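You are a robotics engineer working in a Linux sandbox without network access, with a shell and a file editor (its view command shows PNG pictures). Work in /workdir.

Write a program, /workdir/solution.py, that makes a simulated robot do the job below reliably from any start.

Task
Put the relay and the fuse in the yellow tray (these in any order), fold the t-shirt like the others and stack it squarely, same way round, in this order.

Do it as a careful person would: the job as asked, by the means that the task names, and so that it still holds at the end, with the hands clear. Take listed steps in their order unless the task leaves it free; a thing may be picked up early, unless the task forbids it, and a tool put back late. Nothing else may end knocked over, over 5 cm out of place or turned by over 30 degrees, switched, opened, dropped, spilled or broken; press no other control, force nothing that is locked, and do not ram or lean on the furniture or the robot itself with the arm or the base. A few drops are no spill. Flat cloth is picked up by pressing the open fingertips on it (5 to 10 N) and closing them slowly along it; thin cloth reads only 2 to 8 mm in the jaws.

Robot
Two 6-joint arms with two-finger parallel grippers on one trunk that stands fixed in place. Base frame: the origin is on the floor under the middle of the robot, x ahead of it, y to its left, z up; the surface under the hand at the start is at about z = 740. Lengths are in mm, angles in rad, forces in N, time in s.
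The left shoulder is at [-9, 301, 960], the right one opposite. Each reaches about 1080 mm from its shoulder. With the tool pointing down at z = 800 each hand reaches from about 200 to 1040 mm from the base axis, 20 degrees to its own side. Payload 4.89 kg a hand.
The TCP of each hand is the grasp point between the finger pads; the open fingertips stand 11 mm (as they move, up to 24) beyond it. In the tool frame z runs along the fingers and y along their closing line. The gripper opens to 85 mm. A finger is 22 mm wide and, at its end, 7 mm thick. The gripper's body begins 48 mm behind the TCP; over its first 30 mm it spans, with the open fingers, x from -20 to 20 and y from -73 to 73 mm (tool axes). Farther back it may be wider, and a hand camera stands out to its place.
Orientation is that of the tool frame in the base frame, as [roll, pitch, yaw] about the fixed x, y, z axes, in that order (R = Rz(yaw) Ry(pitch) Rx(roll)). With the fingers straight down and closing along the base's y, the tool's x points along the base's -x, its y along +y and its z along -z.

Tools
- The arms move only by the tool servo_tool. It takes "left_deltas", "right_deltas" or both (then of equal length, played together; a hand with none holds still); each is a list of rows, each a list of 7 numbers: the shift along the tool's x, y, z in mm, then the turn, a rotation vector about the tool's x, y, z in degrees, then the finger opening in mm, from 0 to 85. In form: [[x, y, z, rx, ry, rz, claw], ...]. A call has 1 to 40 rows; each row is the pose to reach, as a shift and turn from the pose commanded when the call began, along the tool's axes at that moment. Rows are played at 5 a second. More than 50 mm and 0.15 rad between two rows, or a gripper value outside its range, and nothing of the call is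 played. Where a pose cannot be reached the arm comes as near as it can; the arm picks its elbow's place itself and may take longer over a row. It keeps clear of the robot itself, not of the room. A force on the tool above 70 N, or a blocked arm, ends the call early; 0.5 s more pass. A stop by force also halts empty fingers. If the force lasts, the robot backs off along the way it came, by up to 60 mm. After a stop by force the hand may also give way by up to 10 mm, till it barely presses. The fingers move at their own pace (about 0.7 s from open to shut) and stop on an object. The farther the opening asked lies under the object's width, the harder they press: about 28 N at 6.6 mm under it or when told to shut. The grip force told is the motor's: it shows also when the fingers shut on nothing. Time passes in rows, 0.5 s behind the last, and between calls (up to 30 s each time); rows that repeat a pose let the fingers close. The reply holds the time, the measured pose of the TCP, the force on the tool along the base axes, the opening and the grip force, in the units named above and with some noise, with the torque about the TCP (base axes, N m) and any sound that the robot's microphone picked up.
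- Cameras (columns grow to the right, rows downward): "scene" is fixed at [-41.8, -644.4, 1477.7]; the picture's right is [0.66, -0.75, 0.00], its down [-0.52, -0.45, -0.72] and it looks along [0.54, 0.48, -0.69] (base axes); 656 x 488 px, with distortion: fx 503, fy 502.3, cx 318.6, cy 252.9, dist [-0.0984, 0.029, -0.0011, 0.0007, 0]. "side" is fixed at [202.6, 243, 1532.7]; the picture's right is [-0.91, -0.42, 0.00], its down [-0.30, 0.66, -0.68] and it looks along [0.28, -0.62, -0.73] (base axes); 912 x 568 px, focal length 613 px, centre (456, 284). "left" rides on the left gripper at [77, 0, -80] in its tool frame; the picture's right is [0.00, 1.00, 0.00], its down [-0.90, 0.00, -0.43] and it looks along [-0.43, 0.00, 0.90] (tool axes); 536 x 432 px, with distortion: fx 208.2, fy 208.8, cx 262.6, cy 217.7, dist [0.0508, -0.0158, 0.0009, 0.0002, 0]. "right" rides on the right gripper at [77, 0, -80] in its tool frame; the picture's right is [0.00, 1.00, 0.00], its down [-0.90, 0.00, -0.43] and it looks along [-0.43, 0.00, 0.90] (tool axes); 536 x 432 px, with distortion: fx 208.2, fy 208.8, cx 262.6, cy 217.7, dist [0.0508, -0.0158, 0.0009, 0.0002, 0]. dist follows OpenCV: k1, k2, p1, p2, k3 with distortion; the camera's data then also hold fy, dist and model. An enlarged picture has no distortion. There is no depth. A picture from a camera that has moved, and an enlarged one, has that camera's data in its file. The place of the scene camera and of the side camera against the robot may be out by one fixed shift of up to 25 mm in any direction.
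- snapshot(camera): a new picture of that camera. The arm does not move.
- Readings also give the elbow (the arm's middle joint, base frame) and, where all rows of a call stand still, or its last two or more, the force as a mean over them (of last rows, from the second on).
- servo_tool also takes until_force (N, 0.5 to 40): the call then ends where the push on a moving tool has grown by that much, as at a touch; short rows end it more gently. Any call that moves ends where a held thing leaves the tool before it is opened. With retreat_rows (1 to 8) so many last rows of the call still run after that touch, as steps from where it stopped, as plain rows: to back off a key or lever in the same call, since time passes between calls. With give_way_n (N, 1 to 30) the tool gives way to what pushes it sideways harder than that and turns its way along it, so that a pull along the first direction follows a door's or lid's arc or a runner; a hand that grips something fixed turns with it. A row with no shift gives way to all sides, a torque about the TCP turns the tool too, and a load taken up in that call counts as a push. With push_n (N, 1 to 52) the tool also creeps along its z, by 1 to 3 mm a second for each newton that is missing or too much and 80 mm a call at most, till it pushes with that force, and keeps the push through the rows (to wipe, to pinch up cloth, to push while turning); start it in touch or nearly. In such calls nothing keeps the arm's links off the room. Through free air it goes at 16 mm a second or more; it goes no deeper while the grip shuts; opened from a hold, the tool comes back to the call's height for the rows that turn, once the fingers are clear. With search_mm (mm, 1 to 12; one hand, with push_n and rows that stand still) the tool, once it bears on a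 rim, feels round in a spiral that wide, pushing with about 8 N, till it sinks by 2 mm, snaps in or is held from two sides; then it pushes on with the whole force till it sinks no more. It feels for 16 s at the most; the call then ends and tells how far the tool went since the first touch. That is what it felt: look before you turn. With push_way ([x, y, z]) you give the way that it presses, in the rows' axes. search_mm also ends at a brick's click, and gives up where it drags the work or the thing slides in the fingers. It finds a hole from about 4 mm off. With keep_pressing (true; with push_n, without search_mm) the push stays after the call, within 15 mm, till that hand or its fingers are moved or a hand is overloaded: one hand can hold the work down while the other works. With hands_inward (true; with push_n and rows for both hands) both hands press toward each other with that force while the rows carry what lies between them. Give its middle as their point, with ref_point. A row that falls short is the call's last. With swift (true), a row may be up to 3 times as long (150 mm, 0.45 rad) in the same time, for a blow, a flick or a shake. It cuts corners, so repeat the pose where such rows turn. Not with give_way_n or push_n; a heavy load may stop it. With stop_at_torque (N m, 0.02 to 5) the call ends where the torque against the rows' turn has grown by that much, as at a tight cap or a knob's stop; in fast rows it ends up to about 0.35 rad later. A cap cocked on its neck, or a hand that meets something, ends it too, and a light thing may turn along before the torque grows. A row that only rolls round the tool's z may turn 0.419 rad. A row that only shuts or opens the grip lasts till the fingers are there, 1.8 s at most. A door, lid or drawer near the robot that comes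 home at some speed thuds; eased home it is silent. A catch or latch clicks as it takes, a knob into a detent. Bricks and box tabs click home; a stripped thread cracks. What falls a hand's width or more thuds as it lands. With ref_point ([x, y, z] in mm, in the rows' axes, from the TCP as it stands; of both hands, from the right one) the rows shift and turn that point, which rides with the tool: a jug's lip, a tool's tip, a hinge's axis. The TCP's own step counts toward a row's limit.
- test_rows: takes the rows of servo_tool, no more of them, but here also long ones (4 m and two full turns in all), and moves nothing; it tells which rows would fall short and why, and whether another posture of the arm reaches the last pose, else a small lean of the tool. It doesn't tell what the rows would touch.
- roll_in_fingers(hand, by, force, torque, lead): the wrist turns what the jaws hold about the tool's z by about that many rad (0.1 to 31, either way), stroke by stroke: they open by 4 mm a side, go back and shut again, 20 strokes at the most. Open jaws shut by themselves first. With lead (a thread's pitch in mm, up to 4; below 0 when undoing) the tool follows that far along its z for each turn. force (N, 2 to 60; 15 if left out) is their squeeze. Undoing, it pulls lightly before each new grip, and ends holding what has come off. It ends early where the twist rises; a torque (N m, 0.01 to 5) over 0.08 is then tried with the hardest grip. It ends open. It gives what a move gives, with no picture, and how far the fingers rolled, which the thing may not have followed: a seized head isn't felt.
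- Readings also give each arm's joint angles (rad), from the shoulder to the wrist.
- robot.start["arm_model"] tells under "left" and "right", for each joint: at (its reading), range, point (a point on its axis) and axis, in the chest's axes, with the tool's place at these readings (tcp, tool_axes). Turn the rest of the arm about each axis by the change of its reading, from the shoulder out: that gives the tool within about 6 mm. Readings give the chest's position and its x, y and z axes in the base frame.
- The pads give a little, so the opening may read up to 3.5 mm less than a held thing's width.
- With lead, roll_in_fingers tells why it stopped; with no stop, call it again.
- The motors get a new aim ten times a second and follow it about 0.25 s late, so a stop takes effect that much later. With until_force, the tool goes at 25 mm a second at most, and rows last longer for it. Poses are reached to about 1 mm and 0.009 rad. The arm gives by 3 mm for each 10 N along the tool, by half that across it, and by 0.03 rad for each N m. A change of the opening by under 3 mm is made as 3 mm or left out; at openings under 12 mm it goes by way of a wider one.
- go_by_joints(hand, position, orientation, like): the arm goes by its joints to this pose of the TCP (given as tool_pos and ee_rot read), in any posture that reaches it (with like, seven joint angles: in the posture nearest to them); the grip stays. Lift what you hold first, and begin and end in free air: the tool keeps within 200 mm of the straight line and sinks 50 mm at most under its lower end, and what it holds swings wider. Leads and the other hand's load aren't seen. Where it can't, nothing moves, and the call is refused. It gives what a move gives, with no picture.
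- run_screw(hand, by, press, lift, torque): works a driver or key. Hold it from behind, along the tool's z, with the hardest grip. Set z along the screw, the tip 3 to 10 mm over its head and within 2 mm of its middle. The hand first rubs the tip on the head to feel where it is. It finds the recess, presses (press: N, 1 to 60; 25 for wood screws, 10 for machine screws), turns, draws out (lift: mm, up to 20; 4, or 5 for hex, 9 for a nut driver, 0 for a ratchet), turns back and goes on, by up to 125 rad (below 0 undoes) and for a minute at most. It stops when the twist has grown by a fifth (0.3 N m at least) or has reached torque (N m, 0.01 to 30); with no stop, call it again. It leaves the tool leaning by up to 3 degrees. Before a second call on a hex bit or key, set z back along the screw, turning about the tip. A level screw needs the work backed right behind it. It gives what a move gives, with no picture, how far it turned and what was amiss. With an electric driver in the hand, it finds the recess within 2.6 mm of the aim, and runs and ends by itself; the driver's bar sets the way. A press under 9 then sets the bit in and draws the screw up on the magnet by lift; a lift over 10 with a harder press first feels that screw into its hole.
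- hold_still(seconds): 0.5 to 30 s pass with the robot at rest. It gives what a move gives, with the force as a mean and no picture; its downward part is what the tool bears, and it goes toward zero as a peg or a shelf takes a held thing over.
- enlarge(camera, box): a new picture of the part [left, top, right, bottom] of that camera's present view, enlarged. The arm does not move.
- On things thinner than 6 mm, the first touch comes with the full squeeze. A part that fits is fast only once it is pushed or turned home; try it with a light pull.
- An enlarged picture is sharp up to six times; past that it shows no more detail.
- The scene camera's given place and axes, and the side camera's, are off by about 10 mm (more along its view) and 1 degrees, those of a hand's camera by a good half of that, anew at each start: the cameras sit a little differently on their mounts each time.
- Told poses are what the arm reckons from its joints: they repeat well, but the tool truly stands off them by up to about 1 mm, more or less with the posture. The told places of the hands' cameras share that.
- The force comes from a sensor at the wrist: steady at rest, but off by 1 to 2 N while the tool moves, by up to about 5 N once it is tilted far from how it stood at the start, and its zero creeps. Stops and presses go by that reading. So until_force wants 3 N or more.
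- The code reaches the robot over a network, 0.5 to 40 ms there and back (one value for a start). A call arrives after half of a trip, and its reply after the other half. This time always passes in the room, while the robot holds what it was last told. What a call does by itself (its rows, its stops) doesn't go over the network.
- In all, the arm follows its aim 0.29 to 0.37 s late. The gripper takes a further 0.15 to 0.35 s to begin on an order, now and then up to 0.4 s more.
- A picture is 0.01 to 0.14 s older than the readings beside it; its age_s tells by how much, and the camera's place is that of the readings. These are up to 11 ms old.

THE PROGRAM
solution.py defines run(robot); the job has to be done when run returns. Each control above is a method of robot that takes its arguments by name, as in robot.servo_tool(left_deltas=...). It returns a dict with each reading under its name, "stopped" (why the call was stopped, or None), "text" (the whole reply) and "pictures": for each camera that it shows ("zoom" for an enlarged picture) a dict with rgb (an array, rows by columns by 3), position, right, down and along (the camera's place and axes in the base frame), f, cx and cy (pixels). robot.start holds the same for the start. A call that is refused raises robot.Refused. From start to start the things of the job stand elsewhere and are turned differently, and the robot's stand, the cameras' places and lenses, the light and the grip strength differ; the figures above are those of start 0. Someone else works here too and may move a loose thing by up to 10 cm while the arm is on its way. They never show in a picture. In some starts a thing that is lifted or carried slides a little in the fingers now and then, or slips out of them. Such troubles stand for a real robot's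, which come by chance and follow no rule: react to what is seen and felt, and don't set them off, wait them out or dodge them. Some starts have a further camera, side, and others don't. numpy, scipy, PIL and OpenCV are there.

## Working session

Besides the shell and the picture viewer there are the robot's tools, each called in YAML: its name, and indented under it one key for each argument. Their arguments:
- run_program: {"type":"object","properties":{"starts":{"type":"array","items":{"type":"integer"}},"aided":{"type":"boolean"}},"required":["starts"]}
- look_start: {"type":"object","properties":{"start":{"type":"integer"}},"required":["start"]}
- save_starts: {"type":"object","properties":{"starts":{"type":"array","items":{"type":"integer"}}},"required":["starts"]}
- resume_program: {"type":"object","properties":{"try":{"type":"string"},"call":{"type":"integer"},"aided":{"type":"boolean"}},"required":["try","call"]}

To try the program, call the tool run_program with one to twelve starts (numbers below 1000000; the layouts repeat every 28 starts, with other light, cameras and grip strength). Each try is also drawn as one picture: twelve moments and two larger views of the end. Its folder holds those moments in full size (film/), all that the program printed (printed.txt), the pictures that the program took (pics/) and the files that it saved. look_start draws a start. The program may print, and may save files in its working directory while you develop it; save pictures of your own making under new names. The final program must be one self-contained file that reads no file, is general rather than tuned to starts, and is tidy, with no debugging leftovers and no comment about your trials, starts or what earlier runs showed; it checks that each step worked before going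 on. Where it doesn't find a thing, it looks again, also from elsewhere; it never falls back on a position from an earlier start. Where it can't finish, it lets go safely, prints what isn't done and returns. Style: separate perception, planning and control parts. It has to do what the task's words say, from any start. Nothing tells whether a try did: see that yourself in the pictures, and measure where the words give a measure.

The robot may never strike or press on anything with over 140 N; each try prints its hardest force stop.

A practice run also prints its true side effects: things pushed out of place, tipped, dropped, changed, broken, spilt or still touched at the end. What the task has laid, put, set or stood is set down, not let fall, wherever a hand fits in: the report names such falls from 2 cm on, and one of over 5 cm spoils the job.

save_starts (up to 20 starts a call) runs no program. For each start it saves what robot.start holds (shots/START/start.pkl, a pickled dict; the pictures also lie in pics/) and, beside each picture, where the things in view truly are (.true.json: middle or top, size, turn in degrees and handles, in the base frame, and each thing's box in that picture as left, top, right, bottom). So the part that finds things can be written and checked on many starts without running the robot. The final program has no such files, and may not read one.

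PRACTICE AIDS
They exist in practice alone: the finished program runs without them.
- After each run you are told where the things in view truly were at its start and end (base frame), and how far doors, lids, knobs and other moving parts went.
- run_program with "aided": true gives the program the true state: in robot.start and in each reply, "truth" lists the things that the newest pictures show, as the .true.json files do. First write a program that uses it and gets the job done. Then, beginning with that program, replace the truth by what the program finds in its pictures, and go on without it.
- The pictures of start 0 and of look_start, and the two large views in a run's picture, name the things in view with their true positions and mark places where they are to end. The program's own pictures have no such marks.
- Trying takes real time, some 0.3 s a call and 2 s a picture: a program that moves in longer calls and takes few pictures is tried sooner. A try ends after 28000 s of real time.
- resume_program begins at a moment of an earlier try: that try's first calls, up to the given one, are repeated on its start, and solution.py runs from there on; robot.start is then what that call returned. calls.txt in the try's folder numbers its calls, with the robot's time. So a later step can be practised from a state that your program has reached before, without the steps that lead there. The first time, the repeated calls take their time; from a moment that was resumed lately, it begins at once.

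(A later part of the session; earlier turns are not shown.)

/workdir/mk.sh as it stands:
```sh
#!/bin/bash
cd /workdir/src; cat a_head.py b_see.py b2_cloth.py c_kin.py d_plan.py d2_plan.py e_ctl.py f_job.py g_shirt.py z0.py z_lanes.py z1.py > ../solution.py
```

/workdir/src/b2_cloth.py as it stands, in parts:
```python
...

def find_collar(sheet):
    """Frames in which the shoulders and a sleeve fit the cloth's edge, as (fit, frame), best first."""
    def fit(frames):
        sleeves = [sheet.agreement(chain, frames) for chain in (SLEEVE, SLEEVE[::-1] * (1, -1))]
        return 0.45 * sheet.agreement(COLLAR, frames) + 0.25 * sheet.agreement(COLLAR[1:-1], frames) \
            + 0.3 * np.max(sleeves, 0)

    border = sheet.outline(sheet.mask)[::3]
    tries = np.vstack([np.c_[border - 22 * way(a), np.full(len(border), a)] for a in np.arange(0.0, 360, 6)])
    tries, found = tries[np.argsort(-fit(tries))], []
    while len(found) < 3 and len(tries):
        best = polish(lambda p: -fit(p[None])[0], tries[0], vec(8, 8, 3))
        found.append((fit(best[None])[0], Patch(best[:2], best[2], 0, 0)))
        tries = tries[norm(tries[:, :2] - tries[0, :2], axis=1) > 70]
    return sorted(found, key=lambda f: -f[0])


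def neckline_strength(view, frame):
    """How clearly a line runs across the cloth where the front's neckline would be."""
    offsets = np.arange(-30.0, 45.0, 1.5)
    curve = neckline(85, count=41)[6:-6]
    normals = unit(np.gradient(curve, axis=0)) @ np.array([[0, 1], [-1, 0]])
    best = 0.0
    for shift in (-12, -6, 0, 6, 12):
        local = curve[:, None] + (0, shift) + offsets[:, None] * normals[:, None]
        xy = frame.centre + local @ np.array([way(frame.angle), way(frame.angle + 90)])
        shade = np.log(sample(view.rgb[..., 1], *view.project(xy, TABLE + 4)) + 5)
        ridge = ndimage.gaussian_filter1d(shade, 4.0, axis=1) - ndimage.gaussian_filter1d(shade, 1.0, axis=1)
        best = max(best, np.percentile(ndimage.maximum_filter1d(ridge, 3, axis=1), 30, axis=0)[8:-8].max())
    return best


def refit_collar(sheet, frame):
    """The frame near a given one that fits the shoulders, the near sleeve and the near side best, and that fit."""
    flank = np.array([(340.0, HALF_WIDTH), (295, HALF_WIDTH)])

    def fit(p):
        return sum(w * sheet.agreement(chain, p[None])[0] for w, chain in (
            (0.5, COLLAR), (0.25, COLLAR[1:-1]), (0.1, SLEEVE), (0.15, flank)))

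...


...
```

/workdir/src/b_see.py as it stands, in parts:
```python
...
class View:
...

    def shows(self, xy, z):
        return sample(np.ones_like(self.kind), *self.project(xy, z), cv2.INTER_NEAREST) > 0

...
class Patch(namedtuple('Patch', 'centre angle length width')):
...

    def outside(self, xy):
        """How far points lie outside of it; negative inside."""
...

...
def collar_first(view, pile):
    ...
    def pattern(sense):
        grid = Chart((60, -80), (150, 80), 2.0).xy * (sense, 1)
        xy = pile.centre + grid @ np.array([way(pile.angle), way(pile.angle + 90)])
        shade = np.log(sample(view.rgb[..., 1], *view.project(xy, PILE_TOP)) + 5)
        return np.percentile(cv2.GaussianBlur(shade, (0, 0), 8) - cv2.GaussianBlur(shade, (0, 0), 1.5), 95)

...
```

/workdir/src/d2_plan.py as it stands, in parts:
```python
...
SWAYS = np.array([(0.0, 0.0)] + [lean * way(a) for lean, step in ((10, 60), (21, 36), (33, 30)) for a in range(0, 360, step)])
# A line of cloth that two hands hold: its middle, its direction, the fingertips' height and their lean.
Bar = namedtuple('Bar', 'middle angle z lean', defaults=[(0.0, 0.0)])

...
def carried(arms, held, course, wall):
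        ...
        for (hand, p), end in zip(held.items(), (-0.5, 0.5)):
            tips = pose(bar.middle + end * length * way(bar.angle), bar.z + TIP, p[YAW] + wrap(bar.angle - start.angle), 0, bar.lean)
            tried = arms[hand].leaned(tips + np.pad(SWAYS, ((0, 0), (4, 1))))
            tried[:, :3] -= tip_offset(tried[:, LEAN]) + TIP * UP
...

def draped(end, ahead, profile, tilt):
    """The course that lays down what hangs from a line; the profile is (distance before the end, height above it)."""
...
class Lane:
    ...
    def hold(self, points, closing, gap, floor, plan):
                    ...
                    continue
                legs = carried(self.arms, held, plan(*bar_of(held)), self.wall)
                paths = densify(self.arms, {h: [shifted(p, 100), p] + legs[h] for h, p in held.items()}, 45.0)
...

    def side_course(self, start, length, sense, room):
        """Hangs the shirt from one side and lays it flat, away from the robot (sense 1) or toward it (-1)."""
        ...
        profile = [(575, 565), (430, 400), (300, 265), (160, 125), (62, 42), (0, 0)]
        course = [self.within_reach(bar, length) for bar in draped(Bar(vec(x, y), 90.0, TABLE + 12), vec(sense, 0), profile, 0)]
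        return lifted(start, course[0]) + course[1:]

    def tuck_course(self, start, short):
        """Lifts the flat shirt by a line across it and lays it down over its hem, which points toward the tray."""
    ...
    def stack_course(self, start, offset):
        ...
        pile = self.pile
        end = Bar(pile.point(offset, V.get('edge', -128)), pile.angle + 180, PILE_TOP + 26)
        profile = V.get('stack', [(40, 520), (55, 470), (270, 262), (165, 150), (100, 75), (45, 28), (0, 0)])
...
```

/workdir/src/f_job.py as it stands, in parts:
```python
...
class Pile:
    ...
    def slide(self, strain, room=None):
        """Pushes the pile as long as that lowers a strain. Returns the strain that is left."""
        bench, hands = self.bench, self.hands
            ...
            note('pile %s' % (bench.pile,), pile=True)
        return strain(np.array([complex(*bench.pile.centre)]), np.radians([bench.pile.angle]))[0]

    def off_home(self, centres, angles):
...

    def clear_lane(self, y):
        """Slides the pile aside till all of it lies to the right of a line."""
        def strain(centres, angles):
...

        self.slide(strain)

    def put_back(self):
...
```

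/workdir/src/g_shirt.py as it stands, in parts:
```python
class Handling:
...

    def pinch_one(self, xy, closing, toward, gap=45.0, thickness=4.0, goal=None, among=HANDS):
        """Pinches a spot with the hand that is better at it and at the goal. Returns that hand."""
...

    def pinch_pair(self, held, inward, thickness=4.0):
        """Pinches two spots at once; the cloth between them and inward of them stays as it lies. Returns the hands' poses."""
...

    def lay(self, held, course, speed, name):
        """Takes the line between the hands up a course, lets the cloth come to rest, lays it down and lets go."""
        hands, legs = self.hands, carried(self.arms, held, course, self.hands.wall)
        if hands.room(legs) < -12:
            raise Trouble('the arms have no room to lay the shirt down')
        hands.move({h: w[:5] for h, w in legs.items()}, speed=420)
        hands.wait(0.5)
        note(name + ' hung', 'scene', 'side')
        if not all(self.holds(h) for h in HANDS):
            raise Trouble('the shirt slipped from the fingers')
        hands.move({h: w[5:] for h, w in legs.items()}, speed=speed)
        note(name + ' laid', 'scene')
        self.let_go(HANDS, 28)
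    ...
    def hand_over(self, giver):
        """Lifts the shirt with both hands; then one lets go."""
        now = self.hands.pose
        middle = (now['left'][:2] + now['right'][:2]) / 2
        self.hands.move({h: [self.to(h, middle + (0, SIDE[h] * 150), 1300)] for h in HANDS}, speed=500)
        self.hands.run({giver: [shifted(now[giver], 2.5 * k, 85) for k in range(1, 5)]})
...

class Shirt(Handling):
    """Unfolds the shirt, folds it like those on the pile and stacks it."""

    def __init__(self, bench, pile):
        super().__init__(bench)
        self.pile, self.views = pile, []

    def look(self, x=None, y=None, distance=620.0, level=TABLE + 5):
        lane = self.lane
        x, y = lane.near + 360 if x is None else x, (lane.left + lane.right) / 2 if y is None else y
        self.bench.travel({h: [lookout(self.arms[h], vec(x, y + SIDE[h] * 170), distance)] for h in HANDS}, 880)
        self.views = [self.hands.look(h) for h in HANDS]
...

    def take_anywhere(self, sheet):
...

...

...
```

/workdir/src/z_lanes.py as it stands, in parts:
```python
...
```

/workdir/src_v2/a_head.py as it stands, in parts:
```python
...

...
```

View /workdir/view/a.jpg

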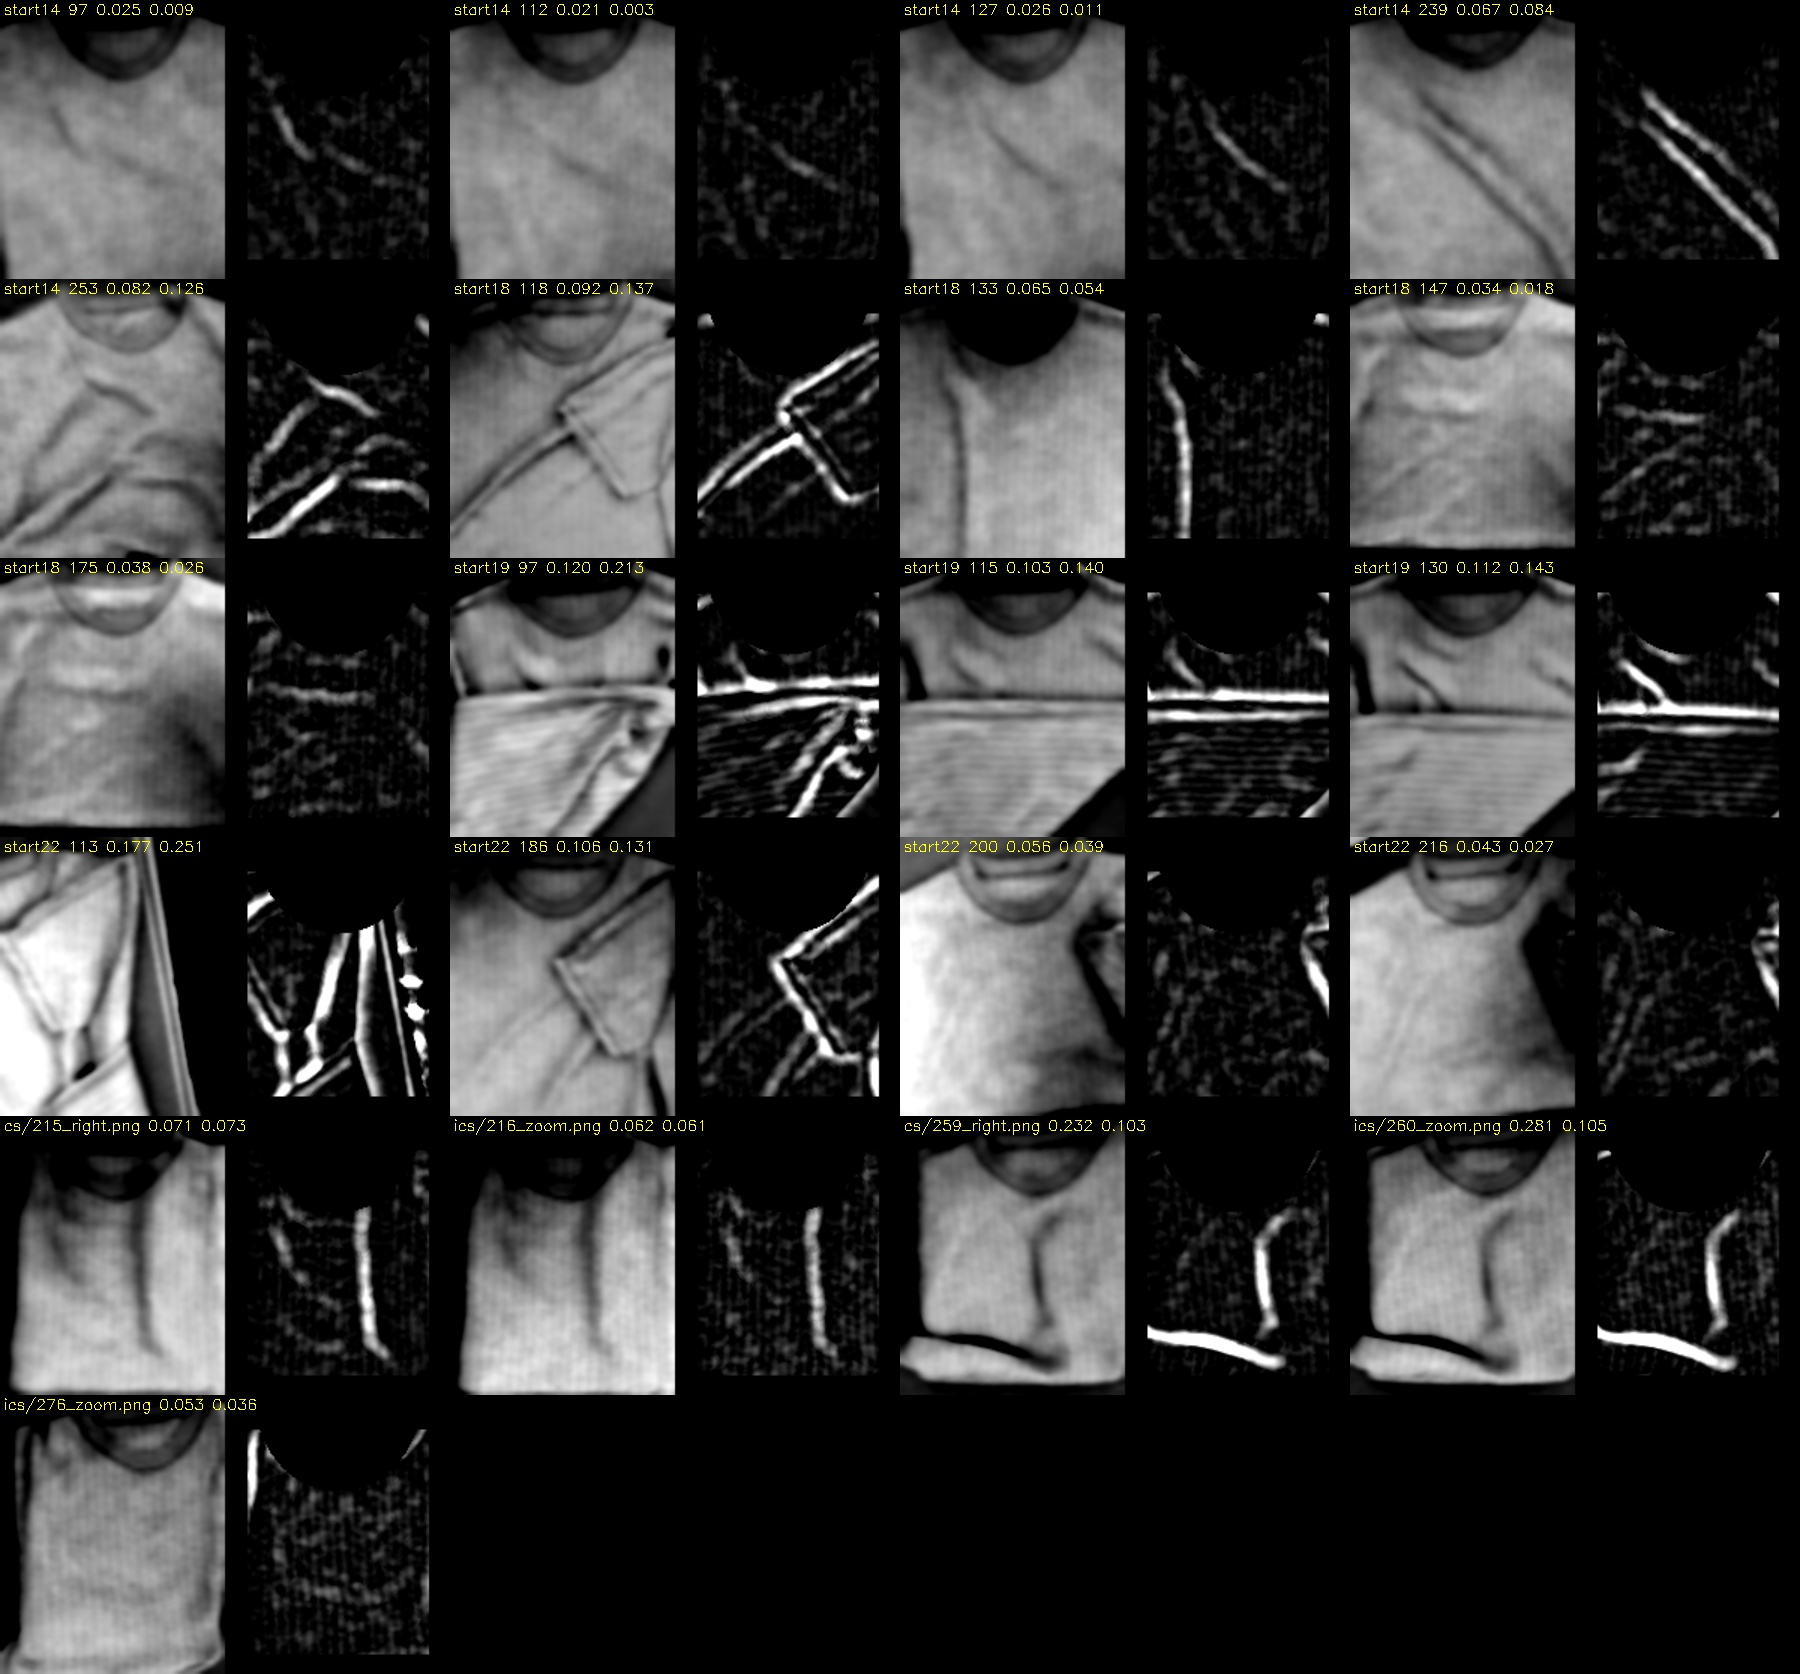

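```bash
cd /workdir && cp -r src src_v3 && python3 - <<'E'
import re
def sub(f,a,b):
    s=open('src/'+f).read(); assert s.count(a)==1,(f,a,s.count(a)); open('src/'+f,'w').write(s.replace(a,b))
# perception
s=open('src/b2_cloth.py').read()
i=s.index('def find_collar'); j=s.index('def refit_collar')
s=s[:i]+'''def find_collar(sheet):
    """The frame, pointing left or right, in which the shoulders and a sleeve fit the cloth's edge best; and that fit."""
    def fit(frames):
        sleeves = [sheet.agreement(chain, frames) for chain in (SLEEVE, SLEEVE[::-1] * (1, -1))]
        return 0.45 * sheet.agreement(COLLAR, frames) + 0.25 * sheet.agreement(COLLAR[1:-1], frames) \\
            + 0.3 * np.max(sleeves, 0)

    border = sheet.outline(sheet.mask)[::3]
    tries = np.vstack([np.c_[border - 22 * way(a), np.full(len(border), a)] for a in np.r_[-150:-41:6, 42:151:6]])
    tries, found = tries[np.argsort(-fit(tries))], []
    while len(found) < 3 and len(tries):
        best = polish(lambda p: -fit(p[None])[0], tries[0], vec(8, 8, 3))
        found.append((fit(best[None])[0], Patch(best[:2], best[2], 0, 0)))
        tries = tries[norm(tries[:, :2] - tries[0, :2], axis=1) > 70]
    return max(found, key=lambda f: f[0])


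def neckline_strength(view, frame, level):
    """How clearly a line runs across the cloth where the front's neckline would be."""
    offsets = np.arange(-30.0, 45.0, 1.5)
    curve = neckline(85, count=41)[6:-6]
    normals = unit(np.gradient(curve, axis=0)) @ np.array([[0, 1], [-1, 0]])
    best = 0.0
    for shift in (-12, -6, 0, 6, 12):
        shade = view.shade(frame.points(curve[:, None] + (0, shift) + offsets[:, None] * normals[:, None]), level)
        ridge = ndimage.gaussian_filter1d(shade, 4.0, axis=1) - ndimage.gaussian_filter1d(shade, 1.0, axis=1)
        best = max(best, np.percentile(ndimage.maximum_filter1d(ridge, 3, axis=1), 30, axis=0)[8:-8].max())
    return best


def creased(view, frame, level, depth):
    """The share of the chest in which creases or edges show, darker by so much than the cloth beside them."""
    local = Chart((0, -150), (PACKET[0], 150), 2.0).xy
    shade = cv2.GaussianBlur(view.shade(frame.points(local), level), (0, 0), sigmaX=1.8, sigmaY=1.2)
    chest = (abs(local - (195, 0)) < (150, 122)).all(-1) & (norm(local / (128, 112), axis=-1) > 1)
    return (cv2.morphologyEx(shade, cv2.MORPH_BLACKHAT, disc(6))[chest] > depth).mean()


'''+s[j:]
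open('src/b2_cloth.py','w').write(s)
sub('b_see.py','''    def shows(self''','''    def shade(self, xy, z):
        return np.log(sample(self.rgb[..., 1], *self.project(xy, z)) + 5)

    def shows(self''')
sub('b_see.py','''    def outside(self, xy):''','''    def points(self, local):
        return self.centre + local @ np.array([way(self.angle), way(self.angle + 90)])

    def outside(self, xy):''')
sub('b_see.py','''        grid = Chart((60, -80), (150, 80), 2.0).xy * (sense, 1)
        xy = pile.centre + grid @ np.array([way(pile.angle), way(pile.angle + 90)])
        shade = np.log(sample(view.rgb[..., 1], *view.project(xy, PILE_TOP)) + 5)
''','''        shade = view.shade(pile.points(Chart((60, -80), (150, 80), 2.0).xy * (sense, 1)), PILE_TOP)
''')
# planning
sub('d2_plan.py','''# A line of cloth that two hands hold: its middle, its direction, the fingertips' height and their lean.
Bar = namedtuple('Bar', 'middle angle z lean', defaults=[(0.0, 0.0)])''','''# A line of cloth that two hands hold: its middle, direction and height, the fingers' lean, and how steeply it falls.
Bar = namedtuple('Bar', 'middle angle z lean slope', defaults=[(0.0, 0.0), 0.0])''')
sub('d2_plan.py','''            tips = pose(bar.middle + end * length * way(bar.angle), bar.z + TIP, p[YAW] + wrap(bar.angle - start.angle), 0, bar.lean)
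''','''            out, down = end * length * way(bar.slope)
            tips = pose(bar.middle + out * way(bar.angle), bar.z - down + TIP, p[YAW] + wrap(bar.angle - start.angle), 0, bar.lean)
''')
sub('d2_plan.py','''def draped(end''','''def reared(start, length, top, slope):
    """The same, but the line's first end rises ahead of the other, so that cloth which lies across it slides off."""
    foot, turn = start.middle + length / 2 * way(start.angle), wrap(top.angle - start.angle)
    course = [Bar(foot - length / 2 * way(s)[0] * way(start.angle), start.angle, start.z + rise + length / 2 * way(s)[1], slope=s)
              for s, rise in ((0.1 * slope, 25), (0.45 * slope, 30), (0.8 * slope, 35), (slope, 70))]
    middle = (course[-1].middle + top.middle) / 2
    return course + [Bar(middle, start.angle + turn / 2, top.z - 0.4 * length * way(0.6 * slope)[1], slope=0.6 * slope), top]


def draped(end''')
sub('d2_plan.py','''                legs = carried(self.arms, held, plan(*bar_of(held)), self.wall)''','''                legs = carried(self.arms, held, sum(plan(*bar_of(held)), []), self.wall)''')
sub('d2_plan.py','def side_course(self, start, length, sense, room):','def side_course(self, start, length, sense, slope, room):')
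sub('d2_plan.py','''vec(sense, 0), profile, 0)]
        return lifted(start, course[0]) + course[1:]''','''vec(sense, 0), profile, 0)]
        return reared(start, length, course[0], slope) if slope else lifted(start, course[0]), course[1:]''')
s=open('src/d2_plan.py').read().replace('return lifted(start, course[0]) + course[1:]','return lifted(start, course[0]), course[1:]').replace("V.get('edge', -128)","V.get('edge', -122)"); open('src/d2_plan.py','w').write(s)
# handling
sub('g_shirt.py','''    def lay(self, held, course, speed, name):
        """Takes the line between the hands up a course, lets the cloth come to rest, lays it down and lets go."""
        hands, legs = self.hands, carried(self.arms, held, course, self.hands.wall)
''','''    def lay(self, held, up, down, speed):
        """Takes the line between the hands up a course, lets the cloth come to rest, lays it down and lets go."""
        hands, legs = self.hands, carried(self.arms, held, up + down, self.hands.wall)
''')
sub('g_shirt.py',"w[:5] for h, w in legs.items()}, speed=420)","w[:len(up)] for h, w in legs.items()}, speed=420)")
sub('g_shirt.py',"w[5:] for h, w in legs.items()}, speed=speed)","w[len(up):] for h, w in legs.items()}, speed=speed)")
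sub('g_shirt.py',"note(name + ' hung', 'scene', 'side')","note('hung2', 'scene', 'side')")
sub('g_shirt.py',"note(name + ' laid', 'scene')","note('laid', 'scene')")
sub('g_shirt.py','''        """Lifts the shirt with both hands; then one lets go."""''','''        """One hand lifts its end of the shirt while the other lowers its own and lets go."""''')
sub('g_shirt.py',"middle + (0, SIDE[h] * 150), 1300)] for h in HANDS}, speed=500)","middle + (0, SIDE[h] * 150), 870 if h == giver else 1230)] for h in HANDS}, speed=450)")
s=open('src/g_shirt.py').read()
i=s.index('    def pinch_one('); j=s.index('    def pinch_pair(')
s=s[:i]+s[j:]
i=s.index('class Shirt(')
s=s[:i]+'''class Shirt(Handling):
    """Unfolds the shirt, folds it like those on the pile and stacks it."""
    HEAP, FOLD, TIME = 95000.0, 367.0, 1100.0

    def __init__(self, bench, pile):
        super().__init__(bench)
        self.pile, self.views, self.shakes, self.on_pile = pile, [], 0, False
        self.tips = itertools.cycle((-40, 0, 40, -90))

    def time_left(self):
        return self.TIME - self.hands.reading['clock']

    def look(self):
        lane = self.lane
        self.bench.travel({h: [lookout(self.arms[h], vec(lane.near + 360, (lane.left + lane.right) / 2 + SIDE[h] * 170), 620)]
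                           for h in HANDS}, 880)
        self.views = [self.hands.look(h) for h in HANDS]
        return Sheet(self.views, self.bench.mat, self.bench.pile)

    def room_beside(self, sheet):
        """How much room each spot of the table has to the things on it, the shirt among them."""
        bench, cloth = self.bench, ndimage.distance_transform_edt(~sheet.mask).astype('f4') * sheet.step
        return lambda xy: np.minimum(bench.floor(xy), np.where(bench.mat.outside(xy) < 20, sheet.read(cloth, xy), 99))

    def take_heap(self, sheet):
        """Takes a heap by its top, or by a tip if it is low. Returns the hand that holds it."""
        hands = self.hands
        top = Sheet(self.views, self.bench.mat, self.bench.pile, TABLE + 70).points.mean(0)
        hand = 'left' if norm(top - self.arms['left'].base[:2]) < 1035 and top[1] > -0.9 * top[0] else 'right'
        for z in (TABLE + 100, TABLE + 62):
            p = pose(top, z, self.arms[hand].heading(top), 60)
            self.bench.travel({hand: [shifted(p, 110)]}, 880, [({hand: [p]}, 200)])
            hands.grip([hand], 0)
            if self.holds(hand):
                return hand
        return self.take_tip(sheet, norm(sheet.points - sheet.points.mean(0), axis=1))

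    def take_tip(self, sheet, measure):
        """Pinches the tip at which a measure is greatest, with the right hand if it can. Returns the hand."""
        bench, points = self.bench, sheet.points
        free = (bench.pile.outside(points) > 70) & (bench.tray.outside(points) > 25) & (bench.floor(points) > 30) \\
            & (points[:, 0] > bench.near + 5)
        scores = {h: np.where(free & (abs(norm(points - self.arms[h].base[:2], axis=1) - 665) < 375),
                              measure + 70 * (h == 'right'), -np.inf) for h in HANDS}
        for hand in sorted(HANDS, key=lambda h: -scores[h].max()):
            spot, inward = sheet.tip(scores[hand])
            grasp = self.lane.pinch(hand, spot, angle_of(inward) + 90, 50)
            if grasp is not None and scores[hand].max() > -np.inf:
                note('tip', sheet=sheet, marks=[spot])
                self.pinch({hand: grasp}, {hand: inward})
                return hand
        raise Trouble('no tip of the shirt is in reach')

    def shake_out(self, holder, passes):
        """Takes the lowest point of the hanging shirt so many times, then spreads it between the last two."""
        self.shakes += 1
        for left in range(passes, 0, -1):
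            course = self.lay_end(holder, 1180 if left == 1 else 1100)
            self.take_end(OTHER[holder], course)
            if left > 1:
                self.hand_over(holder)
                holder = OTHER[holder]
        self.spread()

    def shake_anew(self, sheet, frame):
        """Spreads the shirt from a sleeve's tip, or from some tip if the collar's frame is not known."""
        if frame is None:
            measure = sheet.points @ way(next(self.tips))
        else:
            down, out = frame.local(sheet.points).T
            measure = np.where(down < 330, abs(out) - 0.6 * abs(down - 150), -999)
        self.shake_out(self.take_tip(sheet, measure), 1)

    def chest_view(self, frame):
        hand = min(HANDS, key=lambda h: norm(self.hands.pose[h][:2] - frame.centre))
        box = Patch(frame.point(175, 0), frame.angle, 430, 330).corners()
        return self.hands.look_closely(hand, self.views[HANDS.index(hand)], box, TABLE + 5)

    def lay_flat(self, sheet, frame, face_up):
        """Hangs the shirt by its far side and lays it down on its back. Tells whether that could be tried."""
        lane, local = self.lane, frame.local(sheet.points)
        corner, _ = sheet.tip(np.where(local[:, 0] > 440, local @ (1, -0.7), -np.inf), 50)
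        points = [frame.point(80, -190), corner]
        shoulder = sheet.edge(frame.point(80, -190), way(frame.angle + 90))
        if norm(shoulder - points[0]) > 1:
            points[0] = shoulder + 15 * way(frame.angle + 90)
        note('side %.0f' % norm(points[1] - points[0]), sheet=sheet, marks=points, frame=frame)
        if not 470 < norm(points[1] - points[0]) < 640 or norm(shoulder - frame.point(80, -190)) > 70:
            return False
        for slope in V.get('slopes', (68, 50, 0)):
            plan = partial(lane.side_course, sense=1 if face_up else -1, slope=slope, room=self.bench.floor)
            _, room, held = lane.hold(points, frame.angle + 90, 44, TABLE, plan)
            note('slope %s room %.0f' % (slope, room))
            if room > (0 if slope else -12):
                held = self.pinch_pair(held, way(frame.angle + 90))
                self.lay(held, *plan(*bar_of(held)), 360)
                return True
        return False

    def lies_flat(self, sheet, frame, view, slack):
        """Whether the shirt lies smooth and along the lane, at full length and width; the slack is 0 to 1."""
        try:
            long = lengths(sheet, frame, (150, 0, -120))
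            near, far = np.array([widths(sheet, frame, a) for a in (370, 560)]).T
        except Trouble:
            return False
        shown = min(HALF_WIDTH, frame.centre[0] - self.bench.near)
        note('flat? %.1f %s %s %s crease %.3f' % (slack, long, near, far, creased(view, frame, TABLE + 5, 0.035)))
        return abs(frame.angle - 90) < 20 and abs(long - LENGTH).max() < 45 + 30 * slack \\
            and abs(near - shown).max() < 40 + 20 * slack and -275 < far.min() and far.max() < 42 * slack - 175 \\
            and creased(view, frame, TABLE + 5, 0.035) < 0.075 + 0.04 * slack

    def unfold(self, sheet, again):
        """Spreads the shirt on its back, its collar to the right. Returns its picture and its collar's frame."""
        laid, turned = 0, False
        while self.time_left() > 100:
            fit, frame = find_collar(sheet)
            note('collar %.2f %.0f %s' % (fit, sheet.area, frame), sheet=sheet, frame=frame)
            known, smoothed = fit > 0.48 and sheet.area > self.HEAP, False
            if known and frame.angle > 0:
                view = self.chest_view(frame)
                face_up = turned or neckline_strength(view, frame, TABLE + 4) > 0.028
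                note('face %s %.4f' % (face_up, neckline_strength(view, frame, TABLE + 4)), face=frame)
                slack = min(1.0, 0.6 * (laid > 1) + 0.25 * (self.shakes - 1))
                if face_up and not turned and not again and self.lies_flat(sheet, frame, view, slack):
                    return sheet, refit_collar(sheet, frame)[1]
                smoothed = laid < 2 and self.lay_flat(sheet, frame, face_up)
                laid, turned = laid + (1 if face_up else 0.5), not face_up
            if not smoothed:
                laid, turned = 0, False
                if sheet.area < self.HEAP:
                    self.shake_out(self.take_heap(sheet), 2)
                else:
                    self.shake_anew(sheet, frame if known else None)
            sheet, again = self.look(), False
        raise Trouble('the shirt does not come open')

    def sight_tucked(self, guess):
        """The tucked shirt from above, its collar's frame and its lengths at the near side, the middle and the far side."""
        box = Patch(guess.point(180, 20), guess.angle, 460, 600)
        view, _ = self.bench.overlook(box.corners(), TABLE + 8)
        sheet = Sheet([view], self.bench.mat, self.bench.pile, TABLE + 8)
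        fit, frame = max((refit_collar(sheet, f) for f in (guess, find_collar(sheet)[1])
                          if abs(wrap(f.angle - guess.angle)) < 25), key=lambda f: f[0])
        long = lengths(sheet, frame, (138, 0, -120))
        note('tucked %.2f %s %s crease %.3f' % (fit, frame, long, creased(view, frame, TABLE + 8, 0.035)), sheet=sheet, frame=frame)
        if abs(long - PACKET[0]).max() > V.get('tolerance', 26):
            raise Trouble('the hem is not tucked under squarely')
        return sheet, frame, long

    def tuck_hem(self, sheet, frame):
        """Folds the lower part of the flat shirt under the upper one. Returns where the collar should then be."""
        lane = self.lane
        near, far = widths(sheet, frame, self.FOLD) + (-22, 20)
        near = min(near, frame.point(self.FOLD, 0)[0] - self.bench.near - 22)
        options = []
        for inset, short in ((0, 0), (35, 0), (35, 60), (70, 0), (70, 60)):
            points = [frame.point(self.FOLD, near), frame.point(self.FOLD, far + inset)]
            plan = partial(lane.tuck_course, short=short)
            score, room, held = lane.hold(points, frame.angle, 44, TABLE, plan)
            options.append((score - inset / 2 - short / 3, room, held, plan))
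            if score > 20:
                break
        _, room, held, plan = max(options, key=lambda o: o[0])
        note('tuck %.0f %s %s' % (room, plan.keywords, held), sheet=sheet, frame=frame, marks=[p[:2] for p in (held or {}).values()])
        if room < -12:
            raise Trouble('the arms have no room to tuck the hem under')
        held = self.pinch_pair(held, -way(frame.angle))
        start, length = bar_of(held)
        up, down = plan(start, length)
        self.lay(held, up, down, 260)
        a, b = frame.local(start.middle)
        return Patch(down[-1].middle + (b, -a), 90.0, 0, 0)

    def stack(self, frame, long):
        """Hangs the tucked shirt from its near side fold and lays it on the pile."""
        lane, side = self.lane, V.get('line', 140)
        points = [frame.point(V.get('shoulder', 92), side), frame.point(long[0] - 24, side)]

        def plan(start, _):
            return lane.stack_course(start, np.mean(long) / 2 - frame.local(start.middle)[0])

        _, room, held = lane.hold(points, frame.angle + 90, V.get('gap', 44), TABLE, plan)
        note('stack %.0f %s' % (room, held))
        if room < -12:
            raise Trouble('the arms have no room to lay the shirt on the pile')
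        held = self.pinch_pair(held, -way(frame.angle + 90), 8)
        self.on_pile, self.pile.level = True, PILE_TOP + 10
        self.lay(held, *plan(*bar_of(held)), V.get('speed', 240))

    def inspect(self):
        """Checks that the shirt covers the pile, smooth and with its collar on top, and that nothing sticks out."""
        pile, level = self.bench.pile, PILE_TOP + 14
        view, hand = self.bench.overlook(pile._replace(length=450, width=370).corners(), level, ['right'])
        close = self.hands.look_closely(hand, view, pile._replace(length=470, width=390).corners(), level)
        sheet = Sheet([view], self.bench.mat._replace(length=1100, width=1500), None, level - 4)
        frame = Patch(pile.point(PACKET[0] / 2 - 6, 0), pile.angle + 180, 0, 0)
        note('stacked %s neck %.3f crease %.3f %.3f' % (overhangs(sheet, pile), neckline_strength(close, frame, level), creased(close, frame, level, 0.035), creased(close, frame, level, 0.11)), 'scene', 'side', sheet=sheet, box=pile, level=PILE_TOP + 10, pile=True)
        if overhangs(sheet, pile).max() > 23:
            raise Trouble('cloth sticks out of the stack')
        if neckline_strength(close, frame, level) < 0.02 or creased(close, frame, level, 0.11) > 0.025:
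            raise Trouble('the shirt does not lie smooth with its collar on top')

    def take_back(self):
        """Lifts the shirt off the pile and lays it on the mat."""
        pile = self.bench.pile
        try:
            sheet = self.look()
            hand = self.take_tip(sheet, pile.outside(sheet.points))
        except Trouble:
            hand = 'right'
            self.pinch({hand: self.lane.pinch(hand, pile.point(70, -60), pile.angle + 90, 60, PILE_TOP)}, {hand: way(pile.angle + 90)}, 16)
        self.hands.move({hand: [self.to(hand, self.hands.pose[hand][:2], 1300)]}, speed=350)
        self.on_pile, self.pile.level = False, PILE_TOP
        self.set_down()

    def attempt(self, again):
        if self.on_pile:
            self.take_back()
        sheet = self.look()
        if self.pile.clear_lane(self.lane.left - 770, self.room_beside(sheet)):
            sheet = self.look()
        sheet, frame, _ = self.sight_tucked(self.tuck_hem(*self.unfold(sheet, again)))
        self.pile.slide(self.lane.stack_strain, self.room_beside(sheet))
        self.stack(*self.sight_tucked(frame)[1:])
        self.inspect()

    def fold_and_stack(self):
        for count in range(V.get('attempts', 12)):
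            try:
                return self.attempt(again=count > 0)
            except Trouble as trouble:
                print('The shirt needs another try: %s.' % trouble)
                note('TROUBLE %s' % trouble, 'scene', trace=True)
                self.set_down()
            if self.time_left() < (280 if self.on_pile else 130):
                break
        raise Trouble('the shirt is not folded and stacked neatly')
'''
open('src/g_shirt.py','w').write(s)
sub('d2_plan.py','def tuck_course(self, start, short):','def tuck_course(self, start, _, short):')
sub('a_head.py','from contextlib import suppress\n','from contextlib import suppress\nfrom functools import partial\n')
sub('f_job.py','''        """Pushes the pile as long as that lowers a strain. Returns the strain that is left."""''','''        """Pushes the pile as long as that lowers a strain."""''')
sub('f_job.py','''        return strain(np.array([complex(*bench.pile.centre)]), np.radians([bench.pile.angle]))[0]
''','''        note('strain %.0f' % strain(np.array([complex(*bench.pile.centre)]), np.radians([bench.pile.angle]))[0])
''')
sub('f_job.py','''    def clear_lane(self, y):
        """Slides the pile aside till all of it lies to the right of a line."""''','''    def clear_lane(self, y, room):
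        """Slides the pile aside till all of it lies to the right of a line. Tells whether there was need to."""''')
sub('f_job.py','''        self.slide(strain)
''','''        needed = self.bench.pile.corners()[:, 1].max() > y + 8
        if needed:
            self.slide(strain, room)
        return needed
''')
# dev wrapper
s=open('src/z1.py').read()
i=s.index('def judge_face'); j=s.index('_shut, _press')
s=s[:i]+s[j:]
s=s.replace("trace=False, pile=False):","trace=False, pile=False, face=None):").replace("    if trace:","""    if face is not None and D['T']:
        c = np.array(D['T']['own_corners'])[:, :2]; log('   truth face', ((c[3] - c[2]) @ across(-way(face.angle)) > 0) != bool(D.get('standin')))
    if trace:""")
s=s.replace("cap=4300","cap=5200")
s=s.replace("""        def clear2(s, y):
            clear(s, y); lane""","""        def clear2(s, y, room):
            clear(s, y, room); lane""").replace("WORLD.quiet = 0; hands.wait(1)\n","WORLD.quiet = 0; hands.wait(1); return True\n")
s=s.replace("Shirt.lies_flat = flat2;","globals().update(neckline_strength=lambda *a: 1., creased=lambda *a: 0.); Shirt.lies_flat = flat2;")
open('src/z1.py','w').write(s)
open('src/z_lanes.py','w').write("LANES = {}\n")
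E
./mk.sh; python3 -m pyflakes solution.py | head; (time python3 sim/run.py solution.py 16,22,26,14 aided=1 Lg=24 film=3 init=flat) 2>&1 | tail -12; for s in 16 22 26 14; do grep -v '~\|down\|truth\|push\|pile' /tmp/s/$s/log.txt | cut -c1-170; done
```

```text
16: {ok: False, home: [1.0, 2.0, 1.0], edges: [137.0, 24.0, 668.0, -578.0], top: 17, fill: 0.0, front: True, neck: [49.0, 460.0], tray: [True, True], t: 75, awake: 48, clear: 38} real 30 [] 
22: {ok: True, home: [-4.0, 6.0, -0.0], edges: [-3.0, -9.0, 17.0, 4.0], top: 44, fill: 0.94, front: True, neck: [161.0, -5.0], tray: [True, True], t: 143, awake: 97, clear: 45} real 66 [] 
26: {ok: True, home: [5.0, 1.0, 1.0], edges: [1.0, 1.0, 21.0, -1.0], top: 71, fill: 0.91, front: True, neck: [165.0, -9.0], tray: [True, True], t: 171, awake: 163, clear: 21} real 102 [] 
14: {ok: False, home: [7.0, 1.0, -0.0], edges: [4.0, 11.0, 25.0, -14.0], top: 47, fill: 0.92, front: True, neck: [170.0, 1.0], tray: [True, True], t: 143, awake: 106, clear: 41} real 66 [(95.7, cloth on tray), (98.7, cloth on tray)] 

real	2m12.528s
user	4m13.903s
sys	0m7.021s
layout 16 {}
home Patch(centre=array([ 648.5, -673.7]), angle=np.float64(5.979536075537084), length=372.0, width=286.0)
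[#20 t=20.3 real=8] strain 15 |
[#24 t=25.3 real=11] collar 0.83 308484 Patch(centre=([ 611.1, -546.8]), angle=(89.74828299627728), length=0, width=0) |
[#25 t=25.3 real=11] face True 1.0000 |
[#25 t=25.3 real=11] side 560 |
[#25 t=25.3 real=11] slope 68 room 45 |
[#28 t=31.4 real=12] shut | L 800 92 767 -90 -0 -0 F1,-1,3 g8.0 R 779 -468 767 -90 -0 -0 F0,0,3 g8.0
[#30 t=37.0 real=15] hung2 | L 290 102 1341 -88 0 0 F0,-1,-1 g8.0 R 290 -458 1341 -88 0 0 F0,1,-0 g8.0
[#31 t=40.3 real=16] laid | L 830 102 776 -88 0 0 F-0,-1,0 g8.0 R 830 -458 776 -88 0 0 F-1,1,0 g8.0
[#35 t=44.2 real=18] collar 0.65 285183 Patch(centre=([ 654.7, -540.9]), angle=(92.13184623098107), length=0, width=0) |
[#36 t=44.2 real=18] face True 1.0000 |
[#36 t=44.2 real=18] flat? -0.2 [660.  657.  655.5] [237.5 233. ] [-200.  -234.5] crease 0.000 |
[#36 t=44.2 real=19] tuck 33 {'short': 0} {'right': ([ 426. , -181.5,  762.5,    2. ,    0. ,    0. ,   44. ]), 'left': ([ 814.9, -167.6,  764.9,   -3.3,   18. ,   -1. , 
[#39 t=50.4 real=21] shut | L 814 -190 769 -3 18 -1 F0,0,3 g8.0 R 427 -204 767 2 0 0 F-0,-0,3 g8.0
[#41 t=53.4 real=22] hung2 | L 807 -238 1088 -5 38 -26 F-0,0,-0 g8.0 R 427 -248 1095 0 0 0 F1,-0,-1 g8.0
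[#42 t=56.3 real=23] laid | L 821 105 779 -5 0 -20 F-1,-0,0 g8.0 R 427 105 779 0 0 -20 F0,-0,0 g8.0
[#45 t=64.0 real=28] tucked 0.67 Patch(centre=([ 651.4, -232.2]), angle=(91.27385681331157), length=0, width=0) [354. 345. 333.] crease 0.000 |
[#45 t=64.0 real=28] TROUBLE the hem is not tucked under squarely |
Traceback (most recent call last):
  File "/tmp/prog8541.py", line 1764, in fold_and_stack
    return self.attempt(again=count > 0)
  File "/tmp/prog8541.py", line 1756, in attempt
    sheet, frame, _ = self.sight_tucked(self.tuck_hem(*self.unfold(sheet, again)))
  File "/tmp/prog8541.py", line 1681, in sight_tucked
    raise Trouble('the hem is not tucked under squarely')
<run_path>.Trouble: the hem is not tucked under squarely

SHIRT the shirt is not folded and stacked neatly
[#51 t=74.5 real=30] strain 4 |
[#51 t=74.5 real=30] done |
layout 22 {}
home Patch(centre=array([ 501. , -573.7]), angle=np.float64(1.4940024578669266), length=372.0, width=286.0)
[#20 t=20.5 real=13] strain 16 |
[#24 t=25.5 real=15] collar 0.82 309519 Patch(centre=([ 460.1, -504.9]), angle=(89.91862296401318), length=0, width=0) |
[#25 t=25.5 real=15] face True 1.0000 |
[#25 t=25.5 real=15] side 561 |
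[#25 t=25.5 real=15] slope 68 room 50 |
[#29 t=32.5 real=17] shut | L 654 136 767 -90 -0 -0 F0,-1,3 g8.0 R 628 -425 765 -90 -0 -0 F0,1,8 g8.0
[#31 t=37.9 real=19] hung2 | L 280 149 1341 -87 0 0 F0,-1,-1 g8.0 R 280 -413 1341 -87 0 0 F0,1,-1 g8.0
[#32 t=41.2 real=20] laid | L 820 149 776 -87 0 0 F-0,-1,-1 g8.0 R 820 -413 776 -87 0 0 F-0,1,1 g8.0
[#36 t=45.0 real=21] collar 0.82 303912 Patch(centre=([ 645.4, -499. ]), angle=(92.7535503696196), length=0, width=0) |
[#37 t=45.0 real=22] face True 1.0000 |
[#37 t=45.0 real=22] flat? -0.2 [660. 657. 654.] [236. 233.] [-216.5 -237.5] crease 0.000 |
[#37 t=45.0 real=22] tuck 47 {'short': 0} {'right': ([ 414.8, -143.1,  762.5,    2.8,    0. ,    0. ,   44. ]), 'left': ([ 786.9, -124.7,  763.2,    2.8,    4. ,    0.2, 
[#40 t=51.4 real=24] shut | L 788 -147 767 3 4 0 F-1,-0,3 g8.0 R 416 -165 767 3 0 0 F1,1,3 g8.0
[#42 t=54.3 real=26] hung2 | L 779 -195 1091 0 27 -17 F-1,0,-1 g8.0 R 416 -201 1095 0 0 0 F0,0,-1 g8.0
[#43 t=57.2 real=27] laid | L 790 152 779 0 0 -20 F-1,-0,-0 g8.0 R 416 152 779 0 0 -20 F0,0,-0 g8.0
[#46 t=64.6 real=29] tucked 0.71 Patch(centre=([ 624.3, -200.8]), angle=(89.65907758668213), length=0, width=0) [351.  352.5 354. ] crease 0.000 |
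[#56 t=89.7 real=33] strain 8 |
[#58 t=92.7 real=33] tucked 0.70 Patch(centre=([ 624.4, -200.4]), angle=(89.64924022874374), length=0, width=0) [351.  352.5 352.5] crease 0.000 |
[#58 t=92.7 real=33] stack 39 {'right': ([ 484.9, -107.5,  762.5,  -90.4,   -0. ,   -0. ,   44. ]), 'left': ([486.4, 127.5, 762.5, -90.4,  -0. ,  -0. ,  44. ])} |
[#62 t=99.7 real=36] shut | L 508 127 766 -90 -0 -0 F-0,-1,5 g16.0 R 507 -108 766 -90 -0 -0 F-1,1,5 g16.0
[#64 t=103.6 real=38] hung2 | L 499 -259 1344 -88 24 -27 F0,-2,0 g16.0 R 518 -504 1349 -88 0 0 F0,2,-1 g16.0
[#65 t=107.8 real=40] laid | L 456 -272 826 -88 30 1 F1,-1,0 g16.0 R 470 -509 828 -88 18 8 F1,0,-0 g16.0
[#69 t=111.8 real=43] stacked [-2.7 15.2  0.9  1.7] neck 1.000 crease 0.000 0.000 |
[#83 t=142.9 real=65] strain 10 |
[#83 t=142.9 real=65] done |
layout 26 {}
home Patch(centre=array([ 426.3, -545.9]), angle=np.float64(1.5629460143329368), length=372.0, width=286.0)
[#20 t=20.4 real=14] strain 18 |
[#24 t=25.5 real=17] collar 0.83 308601 Patch(centre=([ 410.6, -453.8]), angle=(89.81262834980691), length=0, width=0) |
[#25 t=25.5 real=17] face True 1.0000 |
[#25 t=25.5 real=17] side 559 |
[#25 t=25.5 real=17] slope 68 room 53 |
[#28 t=31.6 real=19] shut | L 604 184 767 -90 -0 -0 F0,-1,2 g8.0 R 579 -374 767 -90 -0 -0 F0,0,3 g8.0
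[#30 t=37.0 real=21] hung2 | L 235 199 1341 -88 0 0 F-0,-1,-1 g8.0 R 235 -360 1341 -88 0 0 F0,1,-1 g8.0
[#31 t=40.4 real=23] laid | L 810 199 776 -88 0 0 F-0,-0,-0 g8.0 R 810 -360 776 -88 0 0 F-0,2,1 g8.0
[#35 t=44.2 real=24] collar 0.81 303885 Patch(centre=([ 636.4, -445.6]), angle=(92.61520327014665), length=0, width=0) |
[#36 t=44.2 real=24] face True 1.0000 |
[#36 t=44.2 real=24] flat? -0.2 [658.5 658.5 655.5] [236. 233.] [-215.  -240.5] crease 0.000 |
[#36 t=44.2 real=24] tuck 24 {'short': 0} {'right': ([405.9, -88.8, 762.5,   2.6,   0. ,   0. ,  44. ]), 'left': ([812.9, -70.2, 762.5,   2.6,   0. ,   0. ,  44. ])} |
[#39 t=50.5 real=27] shut | L 814 -92 767 3 0 0 F0,1,2 g16.0 R 407 -111 767 3 0 0 F1,0,4 g8.0
[#41 t=53.4 real=28] hung2 | L 803 -178 1091 0 29 -17 F-0,0,-1 g16.0 R 407 -185 1095 -0 0 0 F1,0,-1 g8.0
[#42 t=56.3 real=29] laid | L 814 168 779 0 0 -20 F-0,-1,-0 g16.0 R 407 168 779 -0 0 -20 F1,-0,-0 g8.0
[#45 t=63.7 real=34] tucked 0.73 Patch(centre=([ 616. , -184.8]), angle=(89.46947632975221), length=0, width=0) [357.  357.  361.5] crease 0.000 |
[#63 t=108.7 real=65] strain 1 |
[#65 t=111.7 real=67] tucked 0.71 Patch(centre=([ 613.1, -190.6]), angle=(87.84522909706774), length=0, width=0) [358.5 363.  367.5] crease 0.000 |
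[#65 t=111.7 real=68] stack 38 {'right': ([476.7, -93.4, 762.5, -92.2,  -0. ,  -0. ,  44. ]), 'left': ([485.8, 149. , 762.5, -92.2,  -0. ,  -0. ,  44. ])} |
[#69 t=119.3 real=72] shut | L 508 148 766 -92 -0 -0 F-1,-0,6 g16.0 R 499 -94 766 -92 -0 -0 F-0,1,6 g16.0
[#71 t=123.3 real=74] hung2 | L 487 -238 1346 -88 20 -22 F0,-2,-1 g16.0 R 502 -490 1349 -88 0 0 F-0,1,-1 g16.0
[#72 t=127.4 real=75] laid | L 443 -249 826 -88 30 1 F0,-0,0 g16.0 R 456 -495 828 -88 14 10 F0,1,-0 g16.0
[#76 t=131.5 real=78] stacked [ 1.  19.2 16.8  4.8] neck 1.000 crease 0.000 0.000 |
[#94 t=170.7 real=101] strain 10 |
[#94 t=170.7 real=101] done |
layout 14 {}
home Patch(centre=array([ 660.8, -562.5]), angle=np.float64(-0.2792937019599151), length=372.0, width=286.0)
[#20 t=20.9 real=14] strain 17 |
[#24 t=25.7 real=16] collar 0.83 309636 Patch(centre=([ 661.6, -489.2]), angle=(89.94998888330255), length=0, width=0) |
[#25 t=25.7 real=17] face True 1.0000 |
[#25 t=25.7 real=17] side 562 |
[#25 t=25.7 real=17] slope 68 room 56 |
[#28 t=31.9 real=19] shut | L 851 152 767 -90 -0 -0 F1,-1,3 g8.0 R 830 -409 767 -90 -0 -0 F0,1,3 g8.0
[#30 t=37.5 real=21] hung2 | L 305 160 1341 -88 0 0 F-0,-1,-0 g8.0 R 305 -402 1341 -88 0 0 F0,1,-0 g8.0
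[#31 t=40.8 real=23] laid | L 880 160 776 -88 0 0 F-1,-1,0 g8.0 R 880 -402 776 -88 0 0 F-1,1,-0 g8.0
[#35 t=44.7 real=25] collar 0.63 282681 Patch(centre=([ 705.3, -486.4]), angle=(91.94624979862999), length=0, width=0) |
[#36 t=44.7 real=25] face True 1.0000 |
[#36 t=44.7 real=25] flat? -0.2 [660. 660. 660.] [236.  231.5] [-201.5 -207.5] crease 0.000 |
[#36 t=44.7 real=26] tuck 38 {'short': 0} {'right': ([ 479.4, -125.6,  762.5,    1.6,    0. ,    0. ,   44. ]), 'left': ([ 834. , -115.3,  764.4,   -3.1,   12. ,   -0.6, 
[#39 t=51.2 real=28] shut | L 833 -137 768 -3 12 -1 F-0,0,2 g8.0 R 480 -148 767 2 0 0 F1,0,3 g8.0
[#41 t=54.2 real=30] hung2 | L 825 -183 1090 -5 33 -19 F-1,-0,-1 g8.0 R 480 -190 1095 -0 0 0 F0,1,-1 g8.0
[#42 t=57.1 real=31] laid | L 838 163 779 -5 0 -20 F-0,-0,1 g8.0 R 480 163 779 -0 0 -20 F-0,0,-0 g8.0
[#45 t=64.5 real=34] tucked 0.64 Patch(centre=([ 698.2, -163. ]), angle=(91.78266675409313), length=0, width=0) [373.5 364.5 354. ] crease 0.000 |
[#55 t=88.8 real=38] strain 0 |
[#57 t=91.8 real=39] tucked 0.60 Patch(centre=([ 697.6, -161.9]), angle=(91.64234627997422), length=0, width=0) [372. 363. 354.] crease 0.000 |
[#57 t=91.8 real=39] stack 31 {'right': ([555.1, -73.9, 762.5, -88.4,   0. ,  -0. ,  44. ]), 'left': ([547.7, 182. , 762.5, -88.4,   0. ,  -0. ,  44. ])} |
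[#61 t=99.0 real=41] shut | L 570 183 766 -88 0 -0 F-0,-0,5 g16.0 R 577 -73 766 -88 0 -0 F-0,0,6 g10.0
[#63 t=103.2 real=43] hung2 | L 496 -234 1345 -76 22 -23 F-1,-1,-1 g16.0 R 569 -491 1349 -76 0 0 F-0,1,-0 g10.0
[#64 t=107.3 real=45] laid | L 455 -256 826 -76 29 8 F0,0,-0 g16.0 R 519 -504 826 -76 27 8 F0,0,-0 g10.0
[#68 t=111.4 real=47] stacked [ 2.3 25.6 17.1  1.3] neck 1.000 crease 0.000 0.000 |
[#68 t=111.4 real=47] TROUBLE cloth sticks out of the stack |
Traceback (most recent call last):
  File "/tmp/prog8541.py", line 1764, in fold_and_stack
    return self.attempt(again=count > 0)
  File "/tmp/prog8541.py", line 1759, in attempt
    self.inspect()
  File "/tmp/prog8541.py", line 1733, in inspect
    raise Trouble('cloth sticks out of the stack')
<run_path>.Trouble: cloth sticks out of the stack

SHIRT the shirt is not folded and stacked neatly
[#82 t=142.7 real=66] strain 13 |
[#82 t=142.7 real=66] done |
python3.13: No module named pyflakes
```

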